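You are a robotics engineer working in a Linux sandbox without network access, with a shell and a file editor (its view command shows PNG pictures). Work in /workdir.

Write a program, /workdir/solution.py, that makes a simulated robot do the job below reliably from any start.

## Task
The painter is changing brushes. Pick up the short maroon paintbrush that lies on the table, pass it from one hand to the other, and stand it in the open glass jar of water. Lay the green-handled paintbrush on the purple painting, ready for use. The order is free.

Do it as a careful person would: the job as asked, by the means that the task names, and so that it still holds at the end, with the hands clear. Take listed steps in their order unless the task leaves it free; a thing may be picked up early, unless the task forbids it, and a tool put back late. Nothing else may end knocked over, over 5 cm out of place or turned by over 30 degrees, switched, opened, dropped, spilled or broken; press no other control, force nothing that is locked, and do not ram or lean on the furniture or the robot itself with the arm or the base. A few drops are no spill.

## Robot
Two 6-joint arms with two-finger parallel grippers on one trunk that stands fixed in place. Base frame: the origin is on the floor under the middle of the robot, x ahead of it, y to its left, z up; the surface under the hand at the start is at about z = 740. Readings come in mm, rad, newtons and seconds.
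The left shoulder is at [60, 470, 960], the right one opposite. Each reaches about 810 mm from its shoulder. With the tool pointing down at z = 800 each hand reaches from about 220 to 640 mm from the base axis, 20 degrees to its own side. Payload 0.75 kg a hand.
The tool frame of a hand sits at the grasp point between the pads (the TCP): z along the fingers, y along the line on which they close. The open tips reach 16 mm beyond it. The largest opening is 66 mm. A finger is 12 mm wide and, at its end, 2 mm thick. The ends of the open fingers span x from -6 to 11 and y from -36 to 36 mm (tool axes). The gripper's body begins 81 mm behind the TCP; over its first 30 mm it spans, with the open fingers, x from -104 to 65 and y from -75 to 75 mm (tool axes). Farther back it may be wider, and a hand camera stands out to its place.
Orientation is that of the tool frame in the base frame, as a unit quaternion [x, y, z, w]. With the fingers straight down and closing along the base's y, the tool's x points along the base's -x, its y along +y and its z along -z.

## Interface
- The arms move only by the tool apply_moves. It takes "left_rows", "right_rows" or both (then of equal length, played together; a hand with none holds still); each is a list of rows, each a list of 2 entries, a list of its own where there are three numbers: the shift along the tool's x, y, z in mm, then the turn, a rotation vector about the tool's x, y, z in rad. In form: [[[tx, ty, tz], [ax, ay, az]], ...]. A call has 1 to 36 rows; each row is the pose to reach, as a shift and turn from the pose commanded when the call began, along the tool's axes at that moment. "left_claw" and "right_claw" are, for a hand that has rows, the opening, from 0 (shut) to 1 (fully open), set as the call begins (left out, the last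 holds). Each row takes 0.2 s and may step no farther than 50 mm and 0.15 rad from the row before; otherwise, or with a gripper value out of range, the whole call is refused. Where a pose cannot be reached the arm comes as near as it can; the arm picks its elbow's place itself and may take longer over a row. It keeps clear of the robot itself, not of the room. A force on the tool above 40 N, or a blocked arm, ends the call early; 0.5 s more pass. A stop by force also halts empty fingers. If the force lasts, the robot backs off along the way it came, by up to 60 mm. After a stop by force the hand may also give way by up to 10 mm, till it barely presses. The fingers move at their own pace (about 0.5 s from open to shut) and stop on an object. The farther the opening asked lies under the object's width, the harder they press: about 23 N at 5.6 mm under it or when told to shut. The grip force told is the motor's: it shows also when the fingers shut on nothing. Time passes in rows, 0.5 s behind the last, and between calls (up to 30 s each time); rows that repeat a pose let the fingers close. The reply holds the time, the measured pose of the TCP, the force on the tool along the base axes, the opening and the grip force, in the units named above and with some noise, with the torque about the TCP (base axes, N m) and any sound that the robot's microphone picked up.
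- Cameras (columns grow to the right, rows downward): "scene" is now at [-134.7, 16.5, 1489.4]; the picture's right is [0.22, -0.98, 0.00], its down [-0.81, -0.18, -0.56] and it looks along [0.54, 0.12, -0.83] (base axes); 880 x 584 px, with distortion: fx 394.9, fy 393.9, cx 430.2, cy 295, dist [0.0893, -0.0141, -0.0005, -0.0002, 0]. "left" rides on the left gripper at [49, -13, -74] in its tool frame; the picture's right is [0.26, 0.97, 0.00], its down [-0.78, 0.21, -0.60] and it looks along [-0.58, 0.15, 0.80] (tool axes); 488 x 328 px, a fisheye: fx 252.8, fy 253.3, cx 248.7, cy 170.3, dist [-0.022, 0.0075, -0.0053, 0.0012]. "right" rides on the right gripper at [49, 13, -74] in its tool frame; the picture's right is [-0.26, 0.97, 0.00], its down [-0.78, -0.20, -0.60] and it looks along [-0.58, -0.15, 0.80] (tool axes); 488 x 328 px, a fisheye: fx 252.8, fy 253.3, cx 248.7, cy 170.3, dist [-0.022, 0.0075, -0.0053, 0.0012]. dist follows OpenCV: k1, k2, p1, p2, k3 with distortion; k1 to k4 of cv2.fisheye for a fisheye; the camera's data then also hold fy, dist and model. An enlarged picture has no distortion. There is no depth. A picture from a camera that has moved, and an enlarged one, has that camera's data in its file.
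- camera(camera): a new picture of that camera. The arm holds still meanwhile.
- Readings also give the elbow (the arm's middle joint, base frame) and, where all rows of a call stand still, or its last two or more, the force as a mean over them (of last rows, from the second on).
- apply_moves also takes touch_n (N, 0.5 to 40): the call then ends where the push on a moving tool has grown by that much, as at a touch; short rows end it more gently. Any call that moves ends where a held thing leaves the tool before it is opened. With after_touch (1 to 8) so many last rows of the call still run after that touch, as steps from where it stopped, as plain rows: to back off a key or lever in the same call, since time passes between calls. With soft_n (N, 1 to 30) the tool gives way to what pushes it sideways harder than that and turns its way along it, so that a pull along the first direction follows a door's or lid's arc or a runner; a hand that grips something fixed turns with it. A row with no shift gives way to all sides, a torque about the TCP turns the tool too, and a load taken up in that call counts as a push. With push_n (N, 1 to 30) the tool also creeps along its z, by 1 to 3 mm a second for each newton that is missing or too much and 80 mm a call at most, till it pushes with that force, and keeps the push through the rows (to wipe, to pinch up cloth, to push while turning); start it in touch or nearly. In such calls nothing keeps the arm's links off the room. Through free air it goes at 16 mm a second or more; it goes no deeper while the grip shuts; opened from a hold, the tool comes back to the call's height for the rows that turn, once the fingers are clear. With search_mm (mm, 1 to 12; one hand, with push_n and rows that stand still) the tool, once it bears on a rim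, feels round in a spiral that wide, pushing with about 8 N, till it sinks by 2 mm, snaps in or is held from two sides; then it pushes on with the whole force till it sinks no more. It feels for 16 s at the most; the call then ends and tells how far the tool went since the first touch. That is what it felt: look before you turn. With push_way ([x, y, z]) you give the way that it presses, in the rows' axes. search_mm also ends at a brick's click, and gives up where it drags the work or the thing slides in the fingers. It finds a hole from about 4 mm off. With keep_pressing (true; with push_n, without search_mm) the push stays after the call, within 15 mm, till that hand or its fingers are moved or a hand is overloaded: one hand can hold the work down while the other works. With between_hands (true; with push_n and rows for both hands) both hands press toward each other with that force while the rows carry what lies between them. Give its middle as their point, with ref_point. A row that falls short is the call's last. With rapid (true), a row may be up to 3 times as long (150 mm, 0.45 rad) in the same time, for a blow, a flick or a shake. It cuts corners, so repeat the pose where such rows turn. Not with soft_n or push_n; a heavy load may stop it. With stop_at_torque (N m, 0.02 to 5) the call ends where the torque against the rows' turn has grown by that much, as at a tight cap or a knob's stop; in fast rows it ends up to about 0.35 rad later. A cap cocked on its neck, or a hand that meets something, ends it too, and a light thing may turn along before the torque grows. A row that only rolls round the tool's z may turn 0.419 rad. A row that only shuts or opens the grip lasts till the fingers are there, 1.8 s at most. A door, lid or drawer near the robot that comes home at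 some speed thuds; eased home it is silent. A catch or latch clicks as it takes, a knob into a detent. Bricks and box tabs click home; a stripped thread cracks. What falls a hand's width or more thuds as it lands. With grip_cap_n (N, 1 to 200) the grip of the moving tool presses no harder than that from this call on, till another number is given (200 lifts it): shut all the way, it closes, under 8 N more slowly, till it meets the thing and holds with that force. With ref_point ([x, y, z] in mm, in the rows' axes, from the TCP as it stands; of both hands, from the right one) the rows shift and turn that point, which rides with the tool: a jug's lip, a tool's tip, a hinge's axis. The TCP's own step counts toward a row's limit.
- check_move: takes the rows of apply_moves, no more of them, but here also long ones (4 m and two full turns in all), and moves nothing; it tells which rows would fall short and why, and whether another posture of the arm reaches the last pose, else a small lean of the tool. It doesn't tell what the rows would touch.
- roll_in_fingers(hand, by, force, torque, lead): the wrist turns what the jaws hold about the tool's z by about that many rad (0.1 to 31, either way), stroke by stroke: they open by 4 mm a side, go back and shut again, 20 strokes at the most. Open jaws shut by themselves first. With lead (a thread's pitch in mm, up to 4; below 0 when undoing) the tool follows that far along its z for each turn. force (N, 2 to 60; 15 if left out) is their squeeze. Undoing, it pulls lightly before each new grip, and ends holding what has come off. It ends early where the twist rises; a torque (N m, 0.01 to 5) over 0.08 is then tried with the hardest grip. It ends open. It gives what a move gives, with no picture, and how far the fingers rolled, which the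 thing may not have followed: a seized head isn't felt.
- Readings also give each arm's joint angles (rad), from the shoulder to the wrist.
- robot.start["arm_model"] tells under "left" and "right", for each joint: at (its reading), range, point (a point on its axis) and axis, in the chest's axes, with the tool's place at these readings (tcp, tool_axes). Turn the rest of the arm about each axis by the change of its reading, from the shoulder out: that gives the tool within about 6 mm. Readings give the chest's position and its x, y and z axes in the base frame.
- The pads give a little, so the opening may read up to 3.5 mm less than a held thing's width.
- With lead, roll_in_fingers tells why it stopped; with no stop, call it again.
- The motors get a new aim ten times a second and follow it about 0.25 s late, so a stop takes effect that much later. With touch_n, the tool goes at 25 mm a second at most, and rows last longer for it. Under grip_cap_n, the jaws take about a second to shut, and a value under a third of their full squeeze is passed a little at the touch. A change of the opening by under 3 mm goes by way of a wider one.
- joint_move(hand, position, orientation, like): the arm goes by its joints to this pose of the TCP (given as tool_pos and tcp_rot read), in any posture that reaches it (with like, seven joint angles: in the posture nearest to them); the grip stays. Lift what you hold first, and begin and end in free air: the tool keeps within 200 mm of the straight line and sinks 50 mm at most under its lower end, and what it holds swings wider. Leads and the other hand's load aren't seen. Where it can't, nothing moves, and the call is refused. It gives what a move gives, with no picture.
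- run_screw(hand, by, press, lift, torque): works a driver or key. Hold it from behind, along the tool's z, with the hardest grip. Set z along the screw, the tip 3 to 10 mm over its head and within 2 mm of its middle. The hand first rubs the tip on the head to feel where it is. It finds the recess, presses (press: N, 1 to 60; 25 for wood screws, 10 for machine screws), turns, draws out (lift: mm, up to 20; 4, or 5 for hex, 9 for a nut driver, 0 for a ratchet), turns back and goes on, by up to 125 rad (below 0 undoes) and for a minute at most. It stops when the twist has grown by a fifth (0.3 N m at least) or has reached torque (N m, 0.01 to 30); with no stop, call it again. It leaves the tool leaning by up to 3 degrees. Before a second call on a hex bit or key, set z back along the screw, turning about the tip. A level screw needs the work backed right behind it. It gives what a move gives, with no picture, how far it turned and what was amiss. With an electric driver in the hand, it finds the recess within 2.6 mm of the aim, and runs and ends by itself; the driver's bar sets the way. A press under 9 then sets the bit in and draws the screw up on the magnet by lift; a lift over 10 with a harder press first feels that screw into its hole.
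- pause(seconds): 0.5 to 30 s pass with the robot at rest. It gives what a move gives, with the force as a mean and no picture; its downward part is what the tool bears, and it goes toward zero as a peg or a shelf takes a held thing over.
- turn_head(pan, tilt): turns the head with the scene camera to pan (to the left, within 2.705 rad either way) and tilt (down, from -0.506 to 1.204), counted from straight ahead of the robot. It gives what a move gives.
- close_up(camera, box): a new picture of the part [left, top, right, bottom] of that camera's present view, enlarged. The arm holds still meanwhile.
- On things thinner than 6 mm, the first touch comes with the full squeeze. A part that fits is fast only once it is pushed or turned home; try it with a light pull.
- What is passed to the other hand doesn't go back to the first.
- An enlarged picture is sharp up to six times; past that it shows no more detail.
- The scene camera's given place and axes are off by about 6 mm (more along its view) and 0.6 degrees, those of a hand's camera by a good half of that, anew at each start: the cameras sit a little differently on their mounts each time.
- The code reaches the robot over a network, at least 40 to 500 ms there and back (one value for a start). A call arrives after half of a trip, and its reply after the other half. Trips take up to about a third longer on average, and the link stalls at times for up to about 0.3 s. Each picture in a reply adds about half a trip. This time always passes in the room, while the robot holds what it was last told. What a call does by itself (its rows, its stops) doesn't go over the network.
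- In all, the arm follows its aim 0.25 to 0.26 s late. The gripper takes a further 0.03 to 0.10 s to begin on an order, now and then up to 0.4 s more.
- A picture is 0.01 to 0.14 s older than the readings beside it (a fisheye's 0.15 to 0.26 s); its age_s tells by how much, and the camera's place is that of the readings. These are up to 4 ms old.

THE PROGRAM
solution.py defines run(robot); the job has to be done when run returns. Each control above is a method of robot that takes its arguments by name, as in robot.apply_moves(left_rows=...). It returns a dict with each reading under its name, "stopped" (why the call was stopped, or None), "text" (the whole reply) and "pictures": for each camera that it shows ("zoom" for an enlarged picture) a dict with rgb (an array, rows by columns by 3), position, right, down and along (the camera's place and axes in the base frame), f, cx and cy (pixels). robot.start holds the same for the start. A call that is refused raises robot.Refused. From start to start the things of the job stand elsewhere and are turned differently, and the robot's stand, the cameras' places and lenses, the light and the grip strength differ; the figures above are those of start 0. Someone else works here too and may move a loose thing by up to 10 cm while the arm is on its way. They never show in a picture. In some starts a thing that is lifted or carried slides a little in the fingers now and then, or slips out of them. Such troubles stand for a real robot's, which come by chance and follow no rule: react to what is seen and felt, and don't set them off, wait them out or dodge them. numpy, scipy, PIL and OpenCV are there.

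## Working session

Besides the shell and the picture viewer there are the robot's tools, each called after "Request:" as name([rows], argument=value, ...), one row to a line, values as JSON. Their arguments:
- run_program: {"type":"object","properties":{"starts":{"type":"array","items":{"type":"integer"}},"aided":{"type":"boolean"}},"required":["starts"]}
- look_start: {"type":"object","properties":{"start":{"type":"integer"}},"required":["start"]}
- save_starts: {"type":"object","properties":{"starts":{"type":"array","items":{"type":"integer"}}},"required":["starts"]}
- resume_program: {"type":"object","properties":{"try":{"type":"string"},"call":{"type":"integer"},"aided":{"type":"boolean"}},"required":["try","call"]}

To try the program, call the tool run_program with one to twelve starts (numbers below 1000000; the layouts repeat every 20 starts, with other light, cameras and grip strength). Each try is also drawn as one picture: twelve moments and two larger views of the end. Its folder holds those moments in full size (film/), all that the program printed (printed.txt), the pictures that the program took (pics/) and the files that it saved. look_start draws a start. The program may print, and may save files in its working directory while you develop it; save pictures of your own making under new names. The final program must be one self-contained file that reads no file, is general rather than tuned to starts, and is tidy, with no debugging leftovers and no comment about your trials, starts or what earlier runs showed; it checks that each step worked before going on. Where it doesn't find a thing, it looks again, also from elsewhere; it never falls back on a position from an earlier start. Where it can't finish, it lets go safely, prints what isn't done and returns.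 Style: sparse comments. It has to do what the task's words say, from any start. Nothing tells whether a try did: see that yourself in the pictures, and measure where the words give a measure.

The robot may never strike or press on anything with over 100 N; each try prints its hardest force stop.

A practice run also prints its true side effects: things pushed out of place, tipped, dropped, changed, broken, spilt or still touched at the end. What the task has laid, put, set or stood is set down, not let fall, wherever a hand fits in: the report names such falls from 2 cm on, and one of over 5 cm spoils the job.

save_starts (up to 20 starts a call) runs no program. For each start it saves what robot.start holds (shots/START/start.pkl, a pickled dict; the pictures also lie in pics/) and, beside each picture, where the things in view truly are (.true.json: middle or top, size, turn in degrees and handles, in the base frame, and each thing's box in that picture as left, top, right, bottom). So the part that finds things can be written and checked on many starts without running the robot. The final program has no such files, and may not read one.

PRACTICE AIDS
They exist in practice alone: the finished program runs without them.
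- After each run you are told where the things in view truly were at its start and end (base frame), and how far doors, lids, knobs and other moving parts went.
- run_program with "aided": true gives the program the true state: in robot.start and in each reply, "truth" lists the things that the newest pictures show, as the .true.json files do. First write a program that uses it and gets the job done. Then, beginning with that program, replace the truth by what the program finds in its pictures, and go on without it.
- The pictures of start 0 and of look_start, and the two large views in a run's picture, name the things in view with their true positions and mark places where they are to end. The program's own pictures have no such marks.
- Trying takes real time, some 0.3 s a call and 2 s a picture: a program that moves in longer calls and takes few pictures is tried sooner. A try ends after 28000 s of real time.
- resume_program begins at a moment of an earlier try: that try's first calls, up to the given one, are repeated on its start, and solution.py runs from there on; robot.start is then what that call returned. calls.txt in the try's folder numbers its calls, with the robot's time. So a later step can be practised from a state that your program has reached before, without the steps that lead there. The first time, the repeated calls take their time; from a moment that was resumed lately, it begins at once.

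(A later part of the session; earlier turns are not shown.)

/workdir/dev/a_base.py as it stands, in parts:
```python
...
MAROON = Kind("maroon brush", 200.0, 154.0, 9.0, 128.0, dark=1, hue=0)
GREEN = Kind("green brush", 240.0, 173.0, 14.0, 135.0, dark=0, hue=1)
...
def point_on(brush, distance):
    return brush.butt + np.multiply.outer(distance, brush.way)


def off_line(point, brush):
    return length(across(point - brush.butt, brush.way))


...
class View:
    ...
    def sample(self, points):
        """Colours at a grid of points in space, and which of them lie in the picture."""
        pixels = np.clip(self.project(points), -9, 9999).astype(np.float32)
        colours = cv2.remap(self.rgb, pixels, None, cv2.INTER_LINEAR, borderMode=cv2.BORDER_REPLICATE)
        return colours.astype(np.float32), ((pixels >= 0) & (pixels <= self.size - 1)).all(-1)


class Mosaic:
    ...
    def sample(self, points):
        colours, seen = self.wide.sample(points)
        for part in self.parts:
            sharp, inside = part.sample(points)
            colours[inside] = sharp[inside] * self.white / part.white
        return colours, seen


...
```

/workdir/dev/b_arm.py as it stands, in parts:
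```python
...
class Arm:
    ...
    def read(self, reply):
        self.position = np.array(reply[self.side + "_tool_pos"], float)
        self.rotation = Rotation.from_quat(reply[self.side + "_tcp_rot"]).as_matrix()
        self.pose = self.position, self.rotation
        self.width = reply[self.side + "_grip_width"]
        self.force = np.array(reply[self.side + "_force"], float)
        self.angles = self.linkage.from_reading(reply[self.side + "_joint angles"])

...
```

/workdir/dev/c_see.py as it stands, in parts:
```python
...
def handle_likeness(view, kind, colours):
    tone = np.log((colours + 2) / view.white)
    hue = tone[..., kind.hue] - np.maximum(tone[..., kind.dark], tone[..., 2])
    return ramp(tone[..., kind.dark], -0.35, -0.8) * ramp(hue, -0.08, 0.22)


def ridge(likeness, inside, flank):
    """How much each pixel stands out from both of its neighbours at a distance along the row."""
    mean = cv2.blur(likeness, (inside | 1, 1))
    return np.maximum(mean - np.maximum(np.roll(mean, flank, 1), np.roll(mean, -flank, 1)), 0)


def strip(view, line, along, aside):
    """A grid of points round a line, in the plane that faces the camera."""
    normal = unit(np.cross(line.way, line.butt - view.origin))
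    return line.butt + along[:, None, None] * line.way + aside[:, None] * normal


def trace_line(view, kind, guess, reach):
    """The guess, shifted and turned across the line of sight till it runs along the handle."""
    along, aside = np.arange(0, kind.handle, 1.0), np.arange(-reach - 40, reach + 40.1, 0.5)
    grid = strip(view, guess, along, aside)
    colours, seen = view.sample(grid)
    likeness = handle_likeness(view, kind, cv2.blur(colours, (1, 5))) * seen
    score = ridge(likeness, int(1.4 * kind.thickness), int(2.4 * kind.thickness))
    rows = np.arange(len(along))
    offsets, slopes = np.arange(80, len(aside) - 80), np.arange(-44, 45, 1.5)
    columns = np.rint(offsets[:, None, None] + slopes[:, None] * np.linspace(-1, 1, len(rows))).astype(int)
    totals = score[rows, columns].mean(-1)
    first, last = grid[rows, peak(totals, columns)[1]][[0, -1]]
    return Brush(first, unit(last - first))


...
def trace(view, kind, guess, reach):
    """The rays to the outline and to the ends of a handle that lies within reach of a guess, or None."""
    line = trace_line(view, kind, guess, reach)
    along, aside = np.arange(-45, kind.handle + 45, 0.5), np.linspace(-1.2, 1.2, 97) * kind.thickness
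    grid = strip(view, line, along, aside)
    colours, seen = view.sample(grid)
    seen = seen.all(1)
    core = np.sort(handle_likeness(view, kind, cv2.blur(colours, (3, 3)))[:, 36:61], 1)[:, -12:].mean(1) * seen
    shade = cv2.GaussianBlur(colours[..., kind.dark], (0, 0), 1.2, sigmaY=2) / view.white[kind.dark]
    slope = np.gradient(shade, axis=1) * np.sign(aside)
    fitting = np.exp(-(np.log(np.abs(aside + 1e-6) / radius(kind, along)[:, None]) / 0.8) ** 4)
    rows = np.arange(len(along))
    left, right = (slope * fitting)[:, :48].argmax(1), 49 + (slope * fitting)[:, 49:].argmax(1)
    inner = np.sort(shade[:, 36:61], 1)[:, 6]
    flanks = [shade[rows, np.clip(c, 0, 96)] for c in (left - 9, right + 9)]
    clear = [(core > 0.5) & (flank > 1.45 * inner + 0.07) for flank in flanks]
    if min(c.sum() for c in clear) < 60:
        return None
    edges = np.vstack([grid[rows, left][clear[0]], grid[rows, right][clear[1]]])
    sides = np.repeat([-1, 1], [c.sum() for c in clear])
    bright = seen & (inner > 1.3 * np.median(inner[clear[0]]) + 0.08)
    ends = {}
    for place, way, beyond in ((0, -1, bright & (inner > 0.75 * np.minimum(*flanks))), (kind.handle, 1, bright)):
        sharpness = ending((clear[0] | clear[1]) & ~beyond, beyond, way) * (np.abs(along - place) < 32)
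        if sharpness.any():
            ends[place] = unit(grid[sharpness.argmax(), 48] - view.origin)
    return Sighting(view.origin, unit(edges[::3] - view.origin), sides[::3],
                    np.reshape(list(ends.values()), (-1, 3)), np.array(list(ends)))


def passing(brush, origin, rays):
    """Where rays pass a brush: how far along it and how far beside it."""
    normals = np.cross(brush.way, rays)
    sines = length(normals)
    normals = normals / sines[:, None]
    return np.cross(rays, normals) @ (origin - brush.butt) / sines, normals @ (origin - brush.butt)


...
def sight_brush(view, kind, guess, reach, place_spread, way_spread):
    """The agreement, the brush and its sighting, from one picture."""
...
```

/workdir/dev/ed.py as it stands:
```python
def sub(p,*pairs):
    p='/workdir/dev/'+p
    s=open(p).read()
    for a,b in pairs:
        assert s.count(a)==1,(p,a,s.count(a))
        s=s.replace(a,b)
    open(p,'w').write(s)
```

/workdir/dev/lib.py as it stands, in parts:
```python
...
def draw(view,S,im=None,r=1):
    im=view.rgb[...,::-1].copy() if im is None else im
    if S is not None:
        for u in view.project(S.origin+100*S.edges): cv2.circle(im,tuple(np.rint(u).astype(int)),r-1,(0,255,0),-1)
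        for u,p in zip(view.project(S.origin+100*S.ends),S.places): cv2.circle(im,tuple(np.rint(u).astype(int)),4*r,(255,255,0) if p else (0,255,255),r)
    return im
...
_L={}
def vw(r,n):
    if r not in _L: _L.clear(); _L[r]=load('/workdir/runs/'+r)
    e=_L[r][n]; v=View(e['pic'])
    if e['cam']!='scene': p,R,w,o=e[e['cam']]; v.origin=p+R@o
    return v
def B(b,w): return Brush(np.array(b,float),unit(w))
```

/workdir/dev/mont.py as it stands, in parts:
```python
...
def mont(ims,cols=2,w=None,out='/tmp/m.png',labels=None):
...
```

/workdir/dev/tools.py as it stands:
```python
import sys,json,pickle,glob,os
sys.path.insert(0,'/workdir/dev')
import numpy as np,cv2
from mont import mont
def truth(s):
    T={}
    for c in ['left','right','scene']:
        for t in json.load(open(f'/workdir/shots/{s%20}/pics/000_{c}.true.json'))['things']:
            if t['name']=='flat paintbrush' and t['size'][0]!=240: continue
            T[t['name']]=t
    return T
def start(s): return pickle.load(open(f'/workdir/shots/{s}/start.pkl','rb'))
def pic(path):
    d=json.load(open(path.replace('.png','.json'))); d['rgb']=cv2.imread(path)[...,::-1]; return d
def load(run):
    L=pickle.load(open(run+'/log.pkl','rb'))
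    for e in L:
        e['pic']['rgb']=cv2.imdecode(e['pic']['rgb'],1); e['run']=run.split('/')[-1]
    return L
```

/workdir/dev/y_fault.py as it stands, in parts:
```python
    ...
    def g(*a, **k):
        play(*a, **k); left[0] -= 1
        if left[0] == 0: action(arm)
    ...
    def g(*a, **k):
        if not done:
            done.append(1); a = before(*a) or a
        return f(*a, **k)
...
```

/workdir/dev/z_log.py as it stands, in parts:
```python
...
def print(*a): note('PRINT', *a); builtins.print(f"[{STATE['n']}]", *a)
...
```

```bash
cd /workdir; dev/build.sh; cat dev/lib.py dev/p.py dev/v.sh dev/ed.py dev/y_fault.py dev/z_log.py; ls runs | tail -15; python3 dev/p.py 2 700 012_start1:26 011_start1:26
```

```text
import sys; sys.path.insert(0,'/workdir/dev')
from tools import *
for f in ['a_base','c_see','b_arm','d_plan','e_job']:
    exec(compile(open(f'/workdir/dev/{f}.py').read(),f,'exec'))
RUNS=sorted(glob.glob('/workdir/runs/00[67]*'))
def tbrush(e,kind):
    t=e['T']['short maroon paintbrush' if kind is MAROON else 'flat paintbrush']
    d=turn(EZ,np.radians(t['yaw']))@EX
    return Brush(np.array(t['centre'])-kind.length/2*d,d)
def entries(tags,runs=RUNS):
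    for r in runs:
        for e in load(r):
            if e['tag'] in tags: yield e
def draw(view,S,im=None,r=1):
    im=view.rgb[...,::-1].copy() if im is None else im
    if S is not None:
        for u in view.project(S.origin+100*S.edges): cv2.circle(im,tuple(np.rint(u).astype(int)),r-1,(0,255,0),-1)
        for u,p in zip(view.project(S.origin+100*S.ends),S.places): cv2.circle(im,tuple(np.rint(u).astype(int)),4*r,(255,255,0) if p else (0,255,255),r)
    return im
MOUNT={}
def cal(e):
    v=View(e['pic'])
    if e['cam']=='scene': return v
    key=(e['run'],e['cam'])
    if key not in MOUNT:
        MOUNT[key]=max((find_mount(View(x['pic']),x[x['cam']][:2],x[x['cam']][2]) for x in load('/workdir/runs/'+e['run']) if x['cam']==e['cam'] and x[x['cam']][2]>60 and x['pic'].get('model')=='fisheye'),key=lambda r:r[0])[1]
    v.origin=e[e['cam']][0]+e[e['cam']][1]@MOUNT[key]
    return v
np.set_printoptions(linewidth=200,suppress=True,precision=1)
def survey(r):
    es=list(entries(['wide','tile'],[r])); return Mosaic(View(es[0]['pic']),[View(e['pic']) for e in es[1:]]),es[-1]
_L={}
def vw(r,n):
    if r not in _L: _L.clear(); _L[r]=load('/workdir/runs/'+r)
    e=_L[r][n]; v=View(e['pic'])
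    if e['cam']!='scene': p,R,w,o=e[e['cam']]; v.origin=p+R@o
    return v
def B(b,w): return Brush(np.array(b,float),unit(w))
import sys
exec(open('/workdir/dev/lib.py').read())
ims=[];lab=[]
cols,w=int(sys.argv[1]),int(sys.argv[2])
for a in sys.argv[3:]:
    r,ns=a.split(':'); L=load('/workdir/runs/'+r)
    for n in ns.split(','):
        ims.append(L[int(n)]['pic']['rgb'][...,::-1].copy()); lab.append(r[4:]+' '+n+' '+L[int(n)]['cam'])
mont(ims,cols,w,labels=lab)
#!/bin/sh
sed 's/  */ /g' /workdir/runs/$1/out.txt | grep -v -E "park|set_fingers|find_mount" | awk -v a=${2:-0} -v b=${3:-9999} '{n=substr($1,2)+0; if(n>=a&&n<=b)print}' | cut -c1-190
def sub(p,*pairs):
    p='/workdir/dev/'+p
    s=open(p).read()
    for a,b in pairs:
        assert s.count(a)==1,(p,a,s.count(a))
        s=s.replace(a,b)
    open(p,'w').write(s)


HOMES = np.array([[418, 320, 1012, 351, -41, 985], [386, 295, 992, 290, -5, 1042], [446, 375, 1023, 350, -54, 960], [365, 251, 964, 351, -36, 994], [400, 329, 1047, 349, -58, 1011], [354, 224, 1048, 347, -69, 1030], [385, 432, 983, 287, 30, 928], [345, 237, 1031, 401, -118, 961], [325, 141, 1019, 393, -144, 971], [409, 266, 958, 341, -96, 1024], [448, 333, 992, 290, -7, 1056], [407, 243, 957, 346, -691, 975], [361, 211, 1002, 333, -120, 1016], [353, 34, 1010, 428, -372, 993], [445, 289, 978, 284, -56, 930], [452, 257, 975, 339, -100, 971], [445, 351, 1050, 344, -84, 1003], [470, 371, 1012, 287, -38, 929], [448, 295, 1019, 354, -680, 962], [359, 267, 1022, 348, -66, 989]])
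def after_moves(arm, count, action):
    play, left = arm.play, [count]
    def g(*a, **k):
        play(*a, **k); left[0] -= 1
        if left[0] == 0: action(arm)
    arm.play = g
def drop(arm):
    print('FAULT drop'); arm.set_fingers(25); arm.set_fingers(0); raise Setback('injected: the thing left the tool')
def loosen(arm):
    print('FAULT loosen'); row = {arm.side + '_rows': [[[0, 0, 0], [0, 0, 0]]] * 8}
    arm.robot.apply_moves(**row, grip_cap_n=1); arm.robot.apply_moves(**row, grip_cap_n=200)
def once(cls, name, before):
    f, done = getattr(cls, name), []
    def g(*a, **k):
        if not done:
            done.append(1); a = before(*a) or a
        return f(*a, **k)
    setattr(cls, name, g)
def hide(name, when):
    f = globals()[name]
    globals()[name] = lambda *a, **k: (0.0, f(*a, **k)[1]) if when(*a) else f(*a, **k)
def inject(fault):
    scene = lambda v: v.origin[2] > 1400
    if fault == 'giver drop': once(Job, 'hand_over', lambda j, a: after_moves(a, 2, drop))
    if fault == 'giver drop high': once(Job, 'hand_over', lambda j, a: after_moves(a, 1, drop))
    if fault == 'taker drop': once(Job, 'stand_in_jar', lambda j, a: drop(a))
    if fault == 'taker drop high': once(Job, 'stand_in_jar', lambda j, a: after_moves(a, 1, drop))
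    if fault == 'jar drop': once(Job, 'stand_in_jar', lambda j, a: after_moves(a, 2, drop))
    if fault == 'green drop': once(Job, 'lay_on_painting', lambda j, a: drop(a))
    if fault == 'loosen':
        once(Job, 'hand_over', lambda j, a: loosen(a)); once(Job, 'stand_in_jar', lambda j, a: loosen(a))
    if fault == 'hide maroon': hide('find_lying', lambda v, k, *a: scene(v) and k is MAROON)
    if fault == 'no maroon': hide('find_lying', lambda v, k, *a: k is MAROON)
    if fault == 'hide jar': hide('find_jar', lambda v, *a: scene(v))
    if fault == 'hide painting': hide('find_painting', lambda v, *a: scene(v))
    if fault == 'moved brushes':
        f, seen = Job.pick, []
        def g(j, arm, kind, b, s):
            if kind not in seen: seen.append(kind); b = Brush(b.butt + [60, -75, 0], b.way)
            return f(j, arm, kind, b, s)
        Job.pick = g
    if fault == 'moved jar':
        def shift(j, arm):
            j.jar = j.jar + [-50, 80, 0]; j.jar_has_moved = lambda: delattr(j, 'jar_has_moved')
        once(Job, 'stand_in_jar', shift)
    if fault == 'hide standing':
        f = shows_standing; globals()['shows_standing'] = lambda v, j: not scene(v) and f(v, j)
    if fault == 'makeshift':
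        f = plan_grasps; globals()['plan_grasps'] = lambda a, k, b, *r: [o for o in f(a, k, b, *r) if (o[1][0] - b.butt) @ b.way < k.belly - 40]
        once(Job, 'hand_over', lambda *a: globals().update(plan_grasps=f))
    if fault == 'right stands':
        f = plan_lean; globals()['plan_lean'] = lambda a, *r: None if a.side == 'left' else f(a, *r)
    if fault == 'green drop late': once(Job, 'lay', lambda j, a, p: (a.rise(950), drop(a)) and None)
    if fault == 'far jar':
        once(Job, 'stand_in_jar', lambda *a: globals().update(plan_lean=lambda *a: None))
_run = run
def run(robot):
    layout = length(HOMES - [*robot.start['left_tool_pos'], *robot.start['right_tool_pos']]).argmin()
    builtins.print('FAULT', layout, FAULTS.get(layout)); inject(FAULTS.get(layout)); _run(robot)


import builtins, functools, pickle, time, traceback
np.set_printoptions(precision=1, suppress=True, linewidth=250)
LOG, PICS, STATE = [], [], dict(n=0, t=0, job=None)
def note(*a): LOG.append(f"[{STATE['n']} {STATE['t']:.0f}s] " + ' '.join(map(str, a)))
def print(*a): note('PRINT', *a); builtins.print(f"[{STATE['n']}]", *a)
def show(x):
    if isinstance(x, Brush): return f"B({x.butt},{100*x.way})"
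    if isinstance(x, Sighting): return f"S({len(x.edges)},{x.places})"
    if isinstance(x, Painting): return f"P({x.centre},{100*x.axes[0]})"
    if isinstance(x, Kind): return x.name[0]
    if isinstance(x, Arm): return x.side
    if isinstance(x, View): return f"pic{getattr(x,'number','')}"
    if isinstance(x, (Job, Mosaic, Surroundings)): return ''
    if isinstance(x, np.ndarray): return f"x{100*x[:,0]}z{100*x[:,2]}" if x.shape == (3, 3) else str(x)
    if isinstance(x, (tuple, list)): return '(' + ' '.join(map(show, x[:6])) + ')'
    return f"{x:.2f}" if isinstance(x, (float, np.floating)) else str(x)[:30]
DEPTH = [0]
def spy(f, name, quiet=False):
    @functools.wraps(f)
    def g(*a, **k):
        if name.startswith('Job'): note('>', name, *map(show, a[1:]))
        DEPTH[0] += quiet; t = time.process_time()
        try: r = f(*a, **k)
        finally: DEPTH[0] -= quiet
        if DEPTH[0] == 0:
            if name.startswith('Arm'):
                s = a[0]; note(name, s.side, 'at', s.position, 'lag', s.position - s.aim[0], 'w', s.width, 'F', s.force, 'q', s.angles[3:], '' if r is None else r, show(s.held) if 'hold' in name else '')
            elif r is not None: note(name, *[show(x) for x in a if isinstance(x, (View, Kind))], '->', show(r[:1] if name == 'plan_grasps' else r), f'{time.process_time()-t:.1f}s')
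        return r
    return g
for _n in 'find_jar find_painting find_lying sight_brush find_mount plan_grasps plan_handover plan_viewpoint plan_lean'.split():
    globals()[_n] = spy(globals()[_n], _n, True)
for _n in 'steer travel feel_down set_fingers check_hold let_go park'.split(): setattr(Arm, _n, spy(getattr(Arm, _n), 'Arm.' + _n))
for _n in 'survey fetch lay put_aside hand_over stand_in_jar sight_over_jar recover green_lies_on_painting maroon_stands_in_jar'.split():
    setattr(Job, _n, spy(getattr(Job, _n), 'Job.' + _n))
_init = View.__init__
def _numbered(self, picture): _init(self, picture); self.number = len(PICS) - 1
View.__init__ = _numbered
class Tap:
    def __init__(s, r): s.r = r; s.start = r.start; s.Refused = r.Refused
    def __getattr__(s, n):
        def f(**k):
            rep = getattr(s.r, n)(**k); STATE['n'] += 1; STATE['t'] = rep.get('time') or STATE['t']
            if 'head pan' in rep['text']:
                x = [l for l in rep['text'].split('head pan')[1].split('\n')[1:] if not l.startswith('stops so far')]
                if x: note('TEXT', n, x)
            if n in ('camera', 'close_up'):
                p = next(iter(rep['pictures'].values())); job = STATE['job']
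                PICS.append(dict(tag=str(len(PICS)), n=STATE['n'], cam=k['camera'], pic=dict(p, rgb=cv2.imencode('.png', p['rgb'])[1]),
                                 **{a.side: (*a.pose, a.width, a.lens.origin) for a in job.arms}))
            return rep
        return f
def run(robot):
    LOG.clear(); PICS.clear(); STATE.update(n=0, t=0)
    try:
        STATE['job'] = Job(Tap(robot)); STATE['job'].run()
    finally:
        note('cpu', time.process_time())
        open('out.txt', 'w').write('\n'.join(LOG) + '\n'); pickle.dump(PICS, open('log.pkl', 'wb'))
011_start7
011_start8
011_start9
012_start1
012_start10
012_start12
012_start14
012_start15
012_start16
012_start17
012_start2
012_start5
012_start7
012_start8
012_start9
```

View /tmp/m.png

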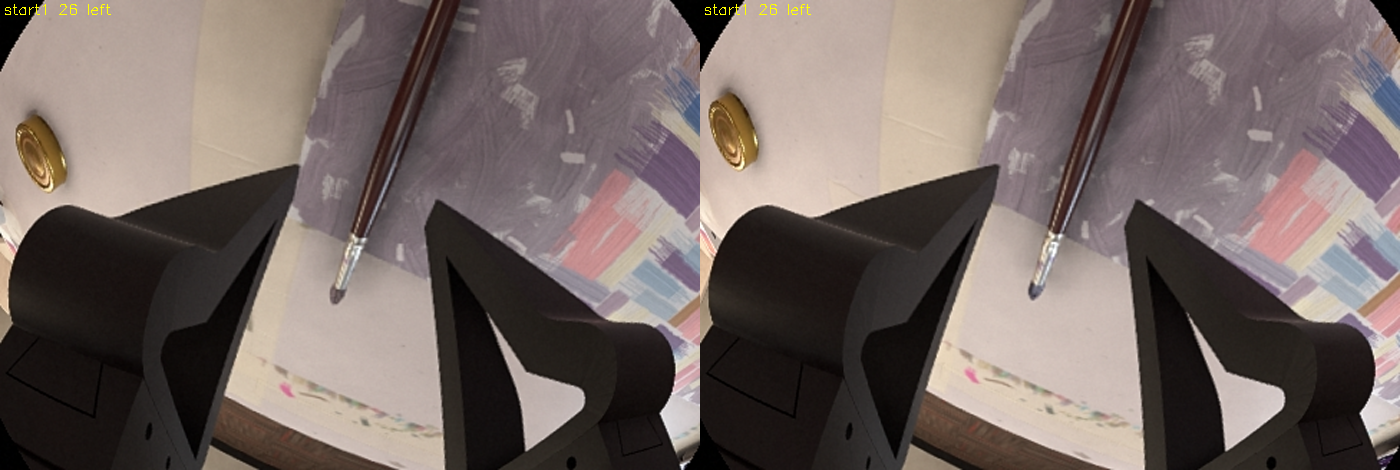

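```bash
cd /workdir; cat > /tmp/d.py <<'E'
exec(open('/workdir/dev/lib.py').read())
v=vw('012_start1',26); g=B([434.9,78.4,747.4],[99.9,5,-0.7]); kind=MAROON
print(v.white)
line=trace_line(v,kind,g,28); print(line)
along, aside = np.arange(0, kind.handle, 1.0), np.arange(-68, 68.1, 0.5)
grid = strip(v, g, along, aside)
colours, seen = v.sample(grid)
lk = handle_likeness(v, kind, cv2.blur(colours, (1, 5))) * seen
sc = ridge(lk, int(1.4 * kind.thickness), int(2.4 * kind.thickness))
im=np.vstack([colours[...,::-1],np.dstack([lk*255]*3),np.dstack([sc*255]*3)]).astype(np.uint8)
cv2.imwrite('/tmp/m.png',cv2.resize(im,None,fx=2,fy=2))
np.set_printoptions(precision=2)
print(np.log((colours[110,100:170:3]+2)/v.white))
E
python3 /tmp/d.py; dev/v.sh 012_start1 | grep -B8 -A3 pic26
```

```text
[193. 178. 169.]
Brush(butt=array([434.9,  78.4, 747.4]), way=array([ 1.,  0., -0.]))
[[-0.56 -0.63 -0.51]
 [-0.51 -0.57 -0.47]
 [-0.59 -0.64 -0.54]
 [-0.56 -0.61 -0.51]
 [-0.63 -0.66 -0.58]
 [-0.63 -0.67 -0.58]
 [-0.68 -0.7  -0.62]
 [-0.77 -0.79 -0.7 ]
 [-0.75 -0.79 -0.7 ]
 [-1.35 -2.   -2.09]
 [-1.14 -1.6  -1.73]
 [-0.96 -1.17 -1.14]
 [-0.84 -0.92 -0.85]
 [-1.01 -1.09 -1.  ]
 [-1.39 -1.63 -1.6 ]
 [-0.83 -0.84 -0.76]
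 [-0.83 -0.85 -0.76]
 [-0.79 -0.8  -0.71]
 [-0.67 -0.7  -0.61]
 [-0.65 -0.7  -0.59]
 [-0.66 -0.72 -0.6 ]
 [-0.6  -0.66 -0.53]
 [-0.61 -0.67 -0.56]
 [-0.57 -0.63 -0.51]]
[132 214s] plan_grasps m -> ((1.24 ([561.1 87.4 758.6] x[-98.2 -9.2 -16.7]z[ 18.6 -26.3 -94.7]))) 0.1s
[132 214s] plan_grasps m -> ((1.24 ([561.1 87.4 758.6] x[-98.2 -9.2 -16.7]z[ 18.6 -26.3 -94.7]))) 0.1s
[136 224s] Arm.travel left at [440.9 78.2 884.5] lag [ -1.7 2.7 -22.5] w 66.0 F [ 19.4 -19.2 1.9] q [-0. 1.5 -0.9] 
[137 224s] find_jar pic24 -> (0.47 [340. -69. 842.]) 0.2s
[138 224s] find_lying pic25 m -> (0.66 B([434.9 78.4 747.4],[99.9 5. -0.7])) 2.0s
[138 224s] find_jar pic25 -> (0.02 [416. -37. 850.]) 0.1s
[138 224s] plan_grasps m -> ((1.24 ([560.6 87.7 757.4] x[-98.1 -9.7 -16.7]z[ 18.7 -26.2 -94.7]))) 0.1s
[146 238s] Arm.steer left at [561.5 87. 781.3] lag [ -5.4 3.1 -11.5] w 40.0 F [-23.9 17.1 2.4] q [-0.1 1. -0.6] 
[147 238s] sight_brush pic26 m -> (0.00 None None) 0.0s
[147 238s] PRINT Setback: the maroon brush is not under the hand
[147 238s] > Job.recover
[158 256s] > Job.survey
```

View /tmp/m.png

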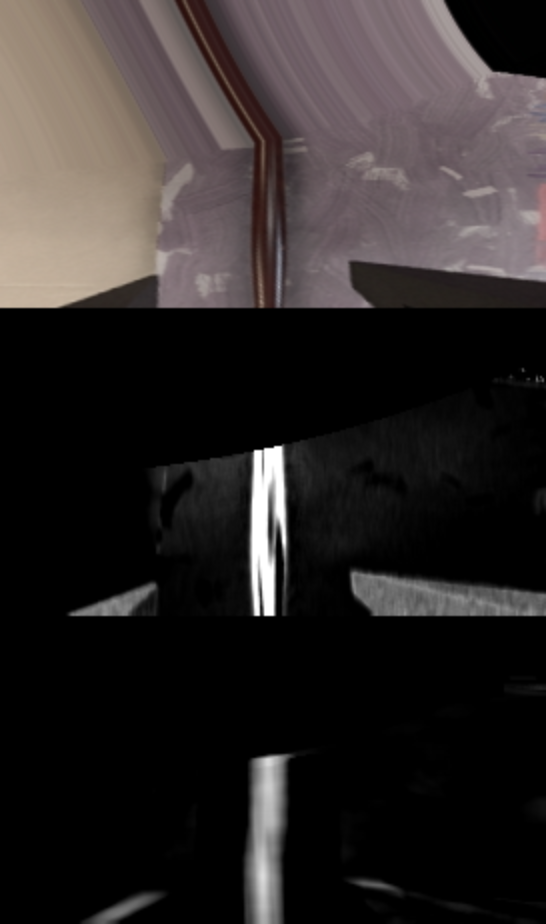

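```bash
cd /workdir; cat > /tmp/d.py <<'E'
exec(open('/workdir/dev/lib.py').read())
view=vw('012_start1',26); guess=B([434.9,78.4,747.4],[99.9,5,-0.7]); kind=MAROON; reach=28
src=open('dev/c_see.py').read().split('def trace(view')[1].split('    if min(c.sum()')[0].split('"""\n')[1]
import textwrap; exec(textwrap.dedent(src))
print([c.sum() for c in clear])
np.set_printoptions(precision=2)
k=slice(230,400,8)
print(np.c_[along[k],core[k],inner[k],left[k],right[k],flanks[0][k],flanks[1][k]])
E
python3 /tmp/d.py; cat /tmp/reg.py /tmp/rep.py
```

```text
[np.int64(166), np.int64(49)]
[[ 70.     0.     0.14  32.    64.     0.5    0.4 ]
 [ 74.     0.     0.15  34.    65.     0.41   0.41]
 [ 78.     1.     0.16  34.    65.     0.33   0.29]
 [ 82.     1.     0.17  34.    66.     0.37   0.27]
 [ 86.     1.     0.18  34.    67.     0.38   0.29]
 [ 90.     1.     0.19  34.    67.     0.39   0.33]
 [ 94.     1.     0.18  34.    69.     0.42   0.34]
 [ 98.     1.     0.16  34.    70.     0.4    0.38]
 [102.     1.     0.15  34.    70.     0.43   0.38]
 [106.     1.     0.16  34.    71.     0.43   0.4 ]
 [110.     1.     0.16  34.    72.     0.45   0.4 ]
 [114.     1.     0.16  34.    72.     0.44   0.39]
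 [118.     1.     0.17  34.    63.     0.47   0.21]
 [122.     1.     0.18  35.    63.     0.46   0.24]
 [126.     1.     0.2   35.    64.     0.46   0.25]
 [130.     1.     0.21  36.    64.     0.46   0.25]
 [134.     1.     0.21  36.    64.     0.48   0.27]
 [138.     1.     0.21  37.    64.     0.48   0.3 ]
 [142.     1.     0.21  38.    64.     0.48   0.35]
 [146.     1.     0.21  39.    64.     0.47   0.32]
 [150.     1.     0.24  39.    65.     0.49   0.38]
 [154.     1.     0.24  40.    64.     0.51   0.37]]
import sys
exec(open('/workdir/dev/lib.py').read())
import re
from multiprocessing import Pool
cv2.setNumThreads(1)
sb=sight_brush; REC=[]
def sight_brush(*a):
    r=sb(*a)
    if r[1] is not None: REC.append(r)
    return (min(r[0],.74),)+r[1:]
def work(r):
    r=r.split('/')[-1]; vw(r,0); L=_L[r]; out=[]
    sur=[i for i,e in enumerate(L) if e['cam']=='scene' and e['pic'].get('dist') is not None]
    e={'T':truth(int(r.split('start')[1]))}
    jobs=[]
    M=lambda i:Mosaic(vw(r,i),[vw(r,i+1),vw(r,i+2)])
    if 'flat paintbrush' in e['T']: jobs.append(('S0',M(sur[0]),GREEN,tbrush(e,GREEN),TABLE_MIDDLE,TABLE_HALF,.1))
    jobs.append(('S1',M(sur[1]),MAROON,tbrush(e,MAROON),TABLE_MIDDLE,TABLE_HALF,.1))
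    for l in open('/workdir/runs/'+r+'/out.txt'):
        m=re.match(r'.*find_lying pic(\d+) (.) -> \(([\d.]+) B\(\[(.*?)\],\[(.*?)\]',l)
        if m and L[int(m[1])]['cam']!='scene' and float(m[3])>.4 and len(jobs)<5:
            t=B(m[4].split(),np.array(m[5].split(),float)); jobs.append(('H'+m[1],vw(r,int(m[1])),GREEN if m[2]=='g' else MAROON,t,point_on(t,80),210,1))
    if r=='011_start1': jobs+=[('Sx',M(sur[2]),MAROON,B([440,94,744.5],[99,9,0]),TABLE_MIDDLE,TABLE_HALF,.1)]
    if r=='011_start8':
        jobs+=[('Sx',M(i),MAROON,B([236,-110,744.5],[99,12,0]),TABLE_MIDDLE,TABLE_HALF,.1) for i in sur[2:4]]
        jobs+=[('Hx',vw(r,34),MAROON,B([236,-110,744.5],[99,12,0]),np.array([300,570,0]),300,.1)]
    for tag,v,k,t,m,h,lo in jobs:
        REC.clear(); find_lying(v,k,m,h,lo)
        for s,b,S in REC:
            near=length(point_on(b,k.handle/2)-point_on(t,k.handle/2))<45 and abs(b.way@t.way)>.95
            online=length(across(point_on(b,k.handle/2)-t.butt,t.way))<30 and length(b.butt-t.butt)<300
            beside,ends=misfit(k,b,S); along=passing(b,S.origin,S.edges)[0]
            o=np.exp(-(beside/(0.06*k.thickness))**2)*(np.abs(along/k.handle-.5)<.52)*1.5/k.handle
            c=v.sample(strip(v,b,np.arange(0,k.handle,2.),np.linspace(-.4,.4,9)*k.thickness))[0]; tone=np.log((cv2.blur(c,(1,3))+2)/v.white); hue=np.percentile((tone[...,k.hue]-np.maximum(tone[...,k.dark],tone[...,2])).max(1),60)
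            out.append((r,tag,k.name[0],'true' if near and b.way@t.way>0 else 'line' if online else 'false',s,o[S.sides<0].sum(),o[S.sides>0].sum(),list(S.places[np.abs(ends)<7]),hue,b.butt))
    return out
R=sorted(glob.glob('/workdir/runs/009*')+glob.glob('/workdir/runs/01[01]*'))
res=sum(Pool(2).map(work,R),[]); pickle.dump(res,open('/tmp/reg.pkl','wb'))

import pickle,collections,numpy as np
res=pickle.load(open('/tmp/reg.pkl','rb')); G=collections.defaultdict(list)
sc=lambda x:.8*np.sqrt(x[5]*x[6])+.1*len(x[7])
for x in res: G[x[:3]].append(x)
for cam in 'SH':
  for kind in 'mg':
    for c in ('true','line','false'):
        ys=[max([x for x in xs if x[3]==c],key=sc,default=None) for k,xs in G.items() if k[1][0]==cam and k[2]==kind]
        n=len(ys); ys=[y for y in ys if y]
        if not ys: continue
        ys.sort(key=sc,reverse=c!='true')
        print(cam,kind,c,len(ys),'/',n,'score',[f"{sc(y):.2f}/h{y[8]:.2f}" for y in ys[:8]],'hue',np.percentile([y[8] for y in ys],[0,10,50,90,100]).round(2))
```

```bash
cd /workdir; cat > /tmp/d.py <<'E'
exec(open('/workdir/dev/lib.py').read())
import re, collections
old=trace
src='def trace(view'+open('dev/c_see.py').read().split('def trace(view')[1].split('def passing')[0]
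V={'old':old}
for w in (13,19):
    exec(src.replace('np.gradient(shade, axis=1)',f'np.gradient(cv2.morphologyEx(shade, cv2.MORPH_OPEN, np.ones((1, {w}), np.uint8)), axis=1)')); V[w]=trace
res=collections.defaultdict(list)
def test(r,n,k,g):
    global trace
    v=vw(r,n); o=[]
    for name,f in V.items():
        trace=f; o.append(sight_brush(v,k,g,18,5,.06))
    return o
for r in ('012_start1','011_start1'): print([x[0] for x in test(r,26,MAROON,B([434.9,78.4,747.4],[99.9,5,-0.7]))])
for r in sorted(glob.glob('runs/009*')+glob.glob('runs/01[012]*')):
    r=r[5:]
    if not os.path.exists('runs/'+r+'/out.txt'): continue
    for l in open('runs/'+r+'/out.txt'):
        m=re.match(r'.*(?:sight_brush|find_lying) pic(\d+) (.) -> \(([\d.]+) B\(\[(.*?)\],\[(.*?)\]',l)
        if m and float(m[3])>.2:
            k=GREEN if m[2]=='g' else MAROON; g=B(m[4].split(),np.array(m[5].split(),float))
            o=test(r,int(m[1]),k,g); e=_L[r][int(m[1])]
            key=(m[2],'scene' if e['cam']=='scene' else e['pic'].get('model'),'lying' if g.butt[2]<765 else 'held')
            res[key].append([x[0] for x in o]+[off_line(point_on(x[1],100),o[0][1]) if x[1] and o[0][1] else 0 for x in o[1:]])
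np.set_printoptions(precision=2)
for k,a in res.items():
    a=np.array(a); print(k,len(a),'mean',a.mean(0),'min',a[:,:3].min(0),'p5',np.percentile(a[:,:3],5,axis=0),'maxshift',a[:,3:].max(0),'worst change',(a[:,1:3]-a[:,:1]).min(0))
E
sed -i '1a import os' /tmp/d.py; time python3 /tmp/d.py
```

```text
[0.0, np.float64(0.4146909322007365), np.float64(0.4146909322007365)]
[np.float64(0.3707994450842097), np.float64(0.417689869575509), np.float64(0.417689869575509)]
('g', 'fisheye', 'lying') 161 mean [0.69 0.7  0.69 0.16 0.19] min [0.36 0.36 0.36] p5 [0.41 0.41 0.41] maxshift [1.67 1.82] worst change [-0.04 -0.23]
('g', 'fisheye', 'held') 99 mean [0.46 0.45 0.41 0.6  0.62] min [0.23 0.24 0.23] p5 [0.27 0.29 0.26] maxshift [2.85 2.98] worst change [-0.1  -0.27]
('g', 'scene', 'lying') 76 mean [0.64 0.63 0.63 0.34 0.35] min [0.2 0.2 0.2] p5 [0.39 0.39 0.39] maxshift [3.22 3.22] worst change [-0.11 -0.12]
('m', 'fisheye', 'lying') 185 mean [0.69 0.7  0.7  0.15 0.17] min [0.07 0.06 0.08] p5 [0.39 0.38 0.38] maxshift [1.91 3.  ] worst change [-0.08 -0.08]
('m', 'fisheye', 'held') 190 mean [0.5  0.49 0.47 0.91 1.25] min [0.19 0.   0.  ] p5 [0.27 0.25 0.24] maxshift [12.01 12.11] worst change [-0.44 -0.44]
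('m', None, 'held') 192 mean [0.72 0.71 0.7  0.31 0.46] min [0.53 0.48 0.47] p5 [0.59 0.59 0.59] maxshift [2.94 3.55] worst change [-0.08 -0.13]
('m', 'scene', 'held') 137 mean [0.75 0.74 0.73 0.12 0.13] min [0.1  0.1  0.08] p5 [0.53 0.54 0.52] maxshift [3.68 1.17] worst change [-0.11 -0.13]
real	4m30.630s
user	4m28.927s
sys	0m1.380s
```

```bash
cd /workdir; nproc; cp dev/c_see.py /tmp/c_old.py; python3 - <<'E'
exec(open('/workdir/dev/ed.py').read())
sub('c_see.py',('''    rows = np.arange(len(along))
    left, right = (slope * fitting)[:, :48].argmax(1), 49 + (slope * fitting)[:, 49:].argmax(1)
    inner = np.sort(shade[:, 36:61], 1)[:, 6]
    flanks = [shade[rows, np.clip(c, 0, 96)] for c in (left - 9, right + 9)]
    clear = [(core > 0.5) & (flank > 1.45 * inner + 0.07) for flank in flanks]
''','''    inner = np.sort(shade[:, 36:61], 1)[:, 6]
    outer = shade[:, np.clip(np.arange(97) + np.where(aside < 0, -9, 9), 0, 96)]
    # An edge with more of the dark handle beyond it is only a streak of gloss.
    lighter = outer > 1.45 * inner[:, None] + 0.07
    strength = slope * fitting * (1 + 2 * lighter)
    rows, left, right = np.arange(len(along)), strength[:, :48].argmax(1), 49 + strength[:, 49:].argmax(1)
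    flanks = [outer[rows, columns] for columns in (left, right)]
    clear = [(core > 0.5) & lighter[rows, columns] for columns in (left, right)]
'''))
s=open('/tmp/d.py').read()
a=s.index('old=trace'); b=s.index('res=coll')
s=s[:a]+'''new=trace
exec('def trace(view'+open('/tmp/c_old.py').read().split('def trace(view')[1].split('def passing')[0])
V={'old':trace,'new':new}
'''+s[b:]
s=s.replace("a[:,:3]","a[:,:2]").replace("a[:,3:]","a[:,2:]").replace("a[:,1:3]","a[:,1:2]")
open('/tmp/d.py','w').write(s)
E
time python3 /tmp/d.py
```

```text
2
[0.0, np.float64(0.41414705619543213)]
[np.float64(0.3707994450842097), np.float64(0.4253319368516122)]
('g', 'fisheye', 'lying') 161 mean [0.69 0.69 0.09] min [0.36 0.35] p5 [0.41 0.41] maxshift [0.88] worst change [-0.05]
('g', 'fisheye', 'held') 99 mean [0.46 0.48 0.4 ] min [0.23 0.26] p5 [0.27 0.28] maxshift [5.74] worst change [-0.01]
('g', 'scene', 'lying') 76 mean [0.64 0.65 0.41] min [0.2 0.2] p5 [0.39 0.42] maxshift [3.21] worst change [-0.02]
('m', 'fisheye', 'lying') 185 mean [0.69 0.69 0.14] min [0.07 0.07] p5 [0.39 0.39] maxshift [1.77] worst change [-0.02]
('m', 'fisheye', 'held') 190 mean [0.5  0.51 0.54] min [0.19 0.16] p5 [0.27 0.27] maxshift [10.37] worst change [-0.43]
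('m', None, 'held') 192 mean [0.72 0.72 0.15] min [0.53 0.54] p5 [0.59 0.59] maxshift [8.16] worst change [-0.1]
('m', 'scene', 'held') 137 mean [0.75 0.76 0.1 ] min [0.1 0.1] p5 [0.53 0.55] maxshift [3.92] worst change [-0.01]
real	2m53.444s
user	2m52.278s
sys	0m1.040s
```

```bash
cd /workdir; python3 - <<'E'
s=open('/tmp/d.py').read()
s=s.replace("if m and float(m[3])>.2:","if m and float(m[3])>.2 and m[2]=='m' and float(m[4].split()[2])>765:")
s=s.replace("np.set_printoptions(precision=2)","""            x=res[key][-1]
            if x[1]-x[0]<-.07 or x[2]>4:
                print(r,m[1],key,np.round(x,2).tolist()); v=vw(r,int(m[1])); IM+=[draw(v,y[2],r=1 if key[1]=='fisheye' else 2) for y in o]
np.set_printoptions(precision=2); mont(IM[:16],4,400)""").replace("res=coll","IM=[];res=coll")
open('/tmp/d.py','w').write(s)
E
time python3 /tmp/d.py
```

```text
[0.0, np.float64(0.41414705619543213)]
[np.float64(0.3707994450842097), np.float64(0.4253319368516122)]
009_start42 20 ('m', 'fisheye', 'held') [0.25, 0.17, 8.6]
010_start44 27 ('m', 'fisheye', 'held') [0.41, 0.31, 3.49]
010_start46 20 ('m', 'fisheye', 'held') [0.55, 0.27, 4.95]
010_start59 29 ('m', None, 'held') [0.72, 0.62, 1.14]
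011_start14 23 ('m', 'fisheye', 'held') [0.66, 0.23, 3.28]
011_start7 18 ('m', 'fisheye', 'held') [0.3, 0.57, 10.37]
012_start10 30 ('m', 'fisheye', 'held') [0.19, 0.16, 4.29]
012_start7 37 ('m', None, 'held') [0.53, 0.65, 8.16]
('m', 'fisheye', 'held') 190 mean [0.5  0.51 0.54] min [0.19 0.16] p5 [0.27 0.27] maxshift [10.37] worst change [-0.43]
('m', None, 'held') 192 mean [0.72 0.72 0.15] min [0.53 0.54] p5 [0.59 0.59] maxshift [8.16] worst change [-0.1]
('m', 'scene', 'held') 137 mean [0.75 0.76 0.1 ] min [0.1 0.1] p5 [0.53 0.55] maxshift [3.92] worst change [-0.01]
real	1m42.384s
user	1m41.320s
sys	0m1.036s
```

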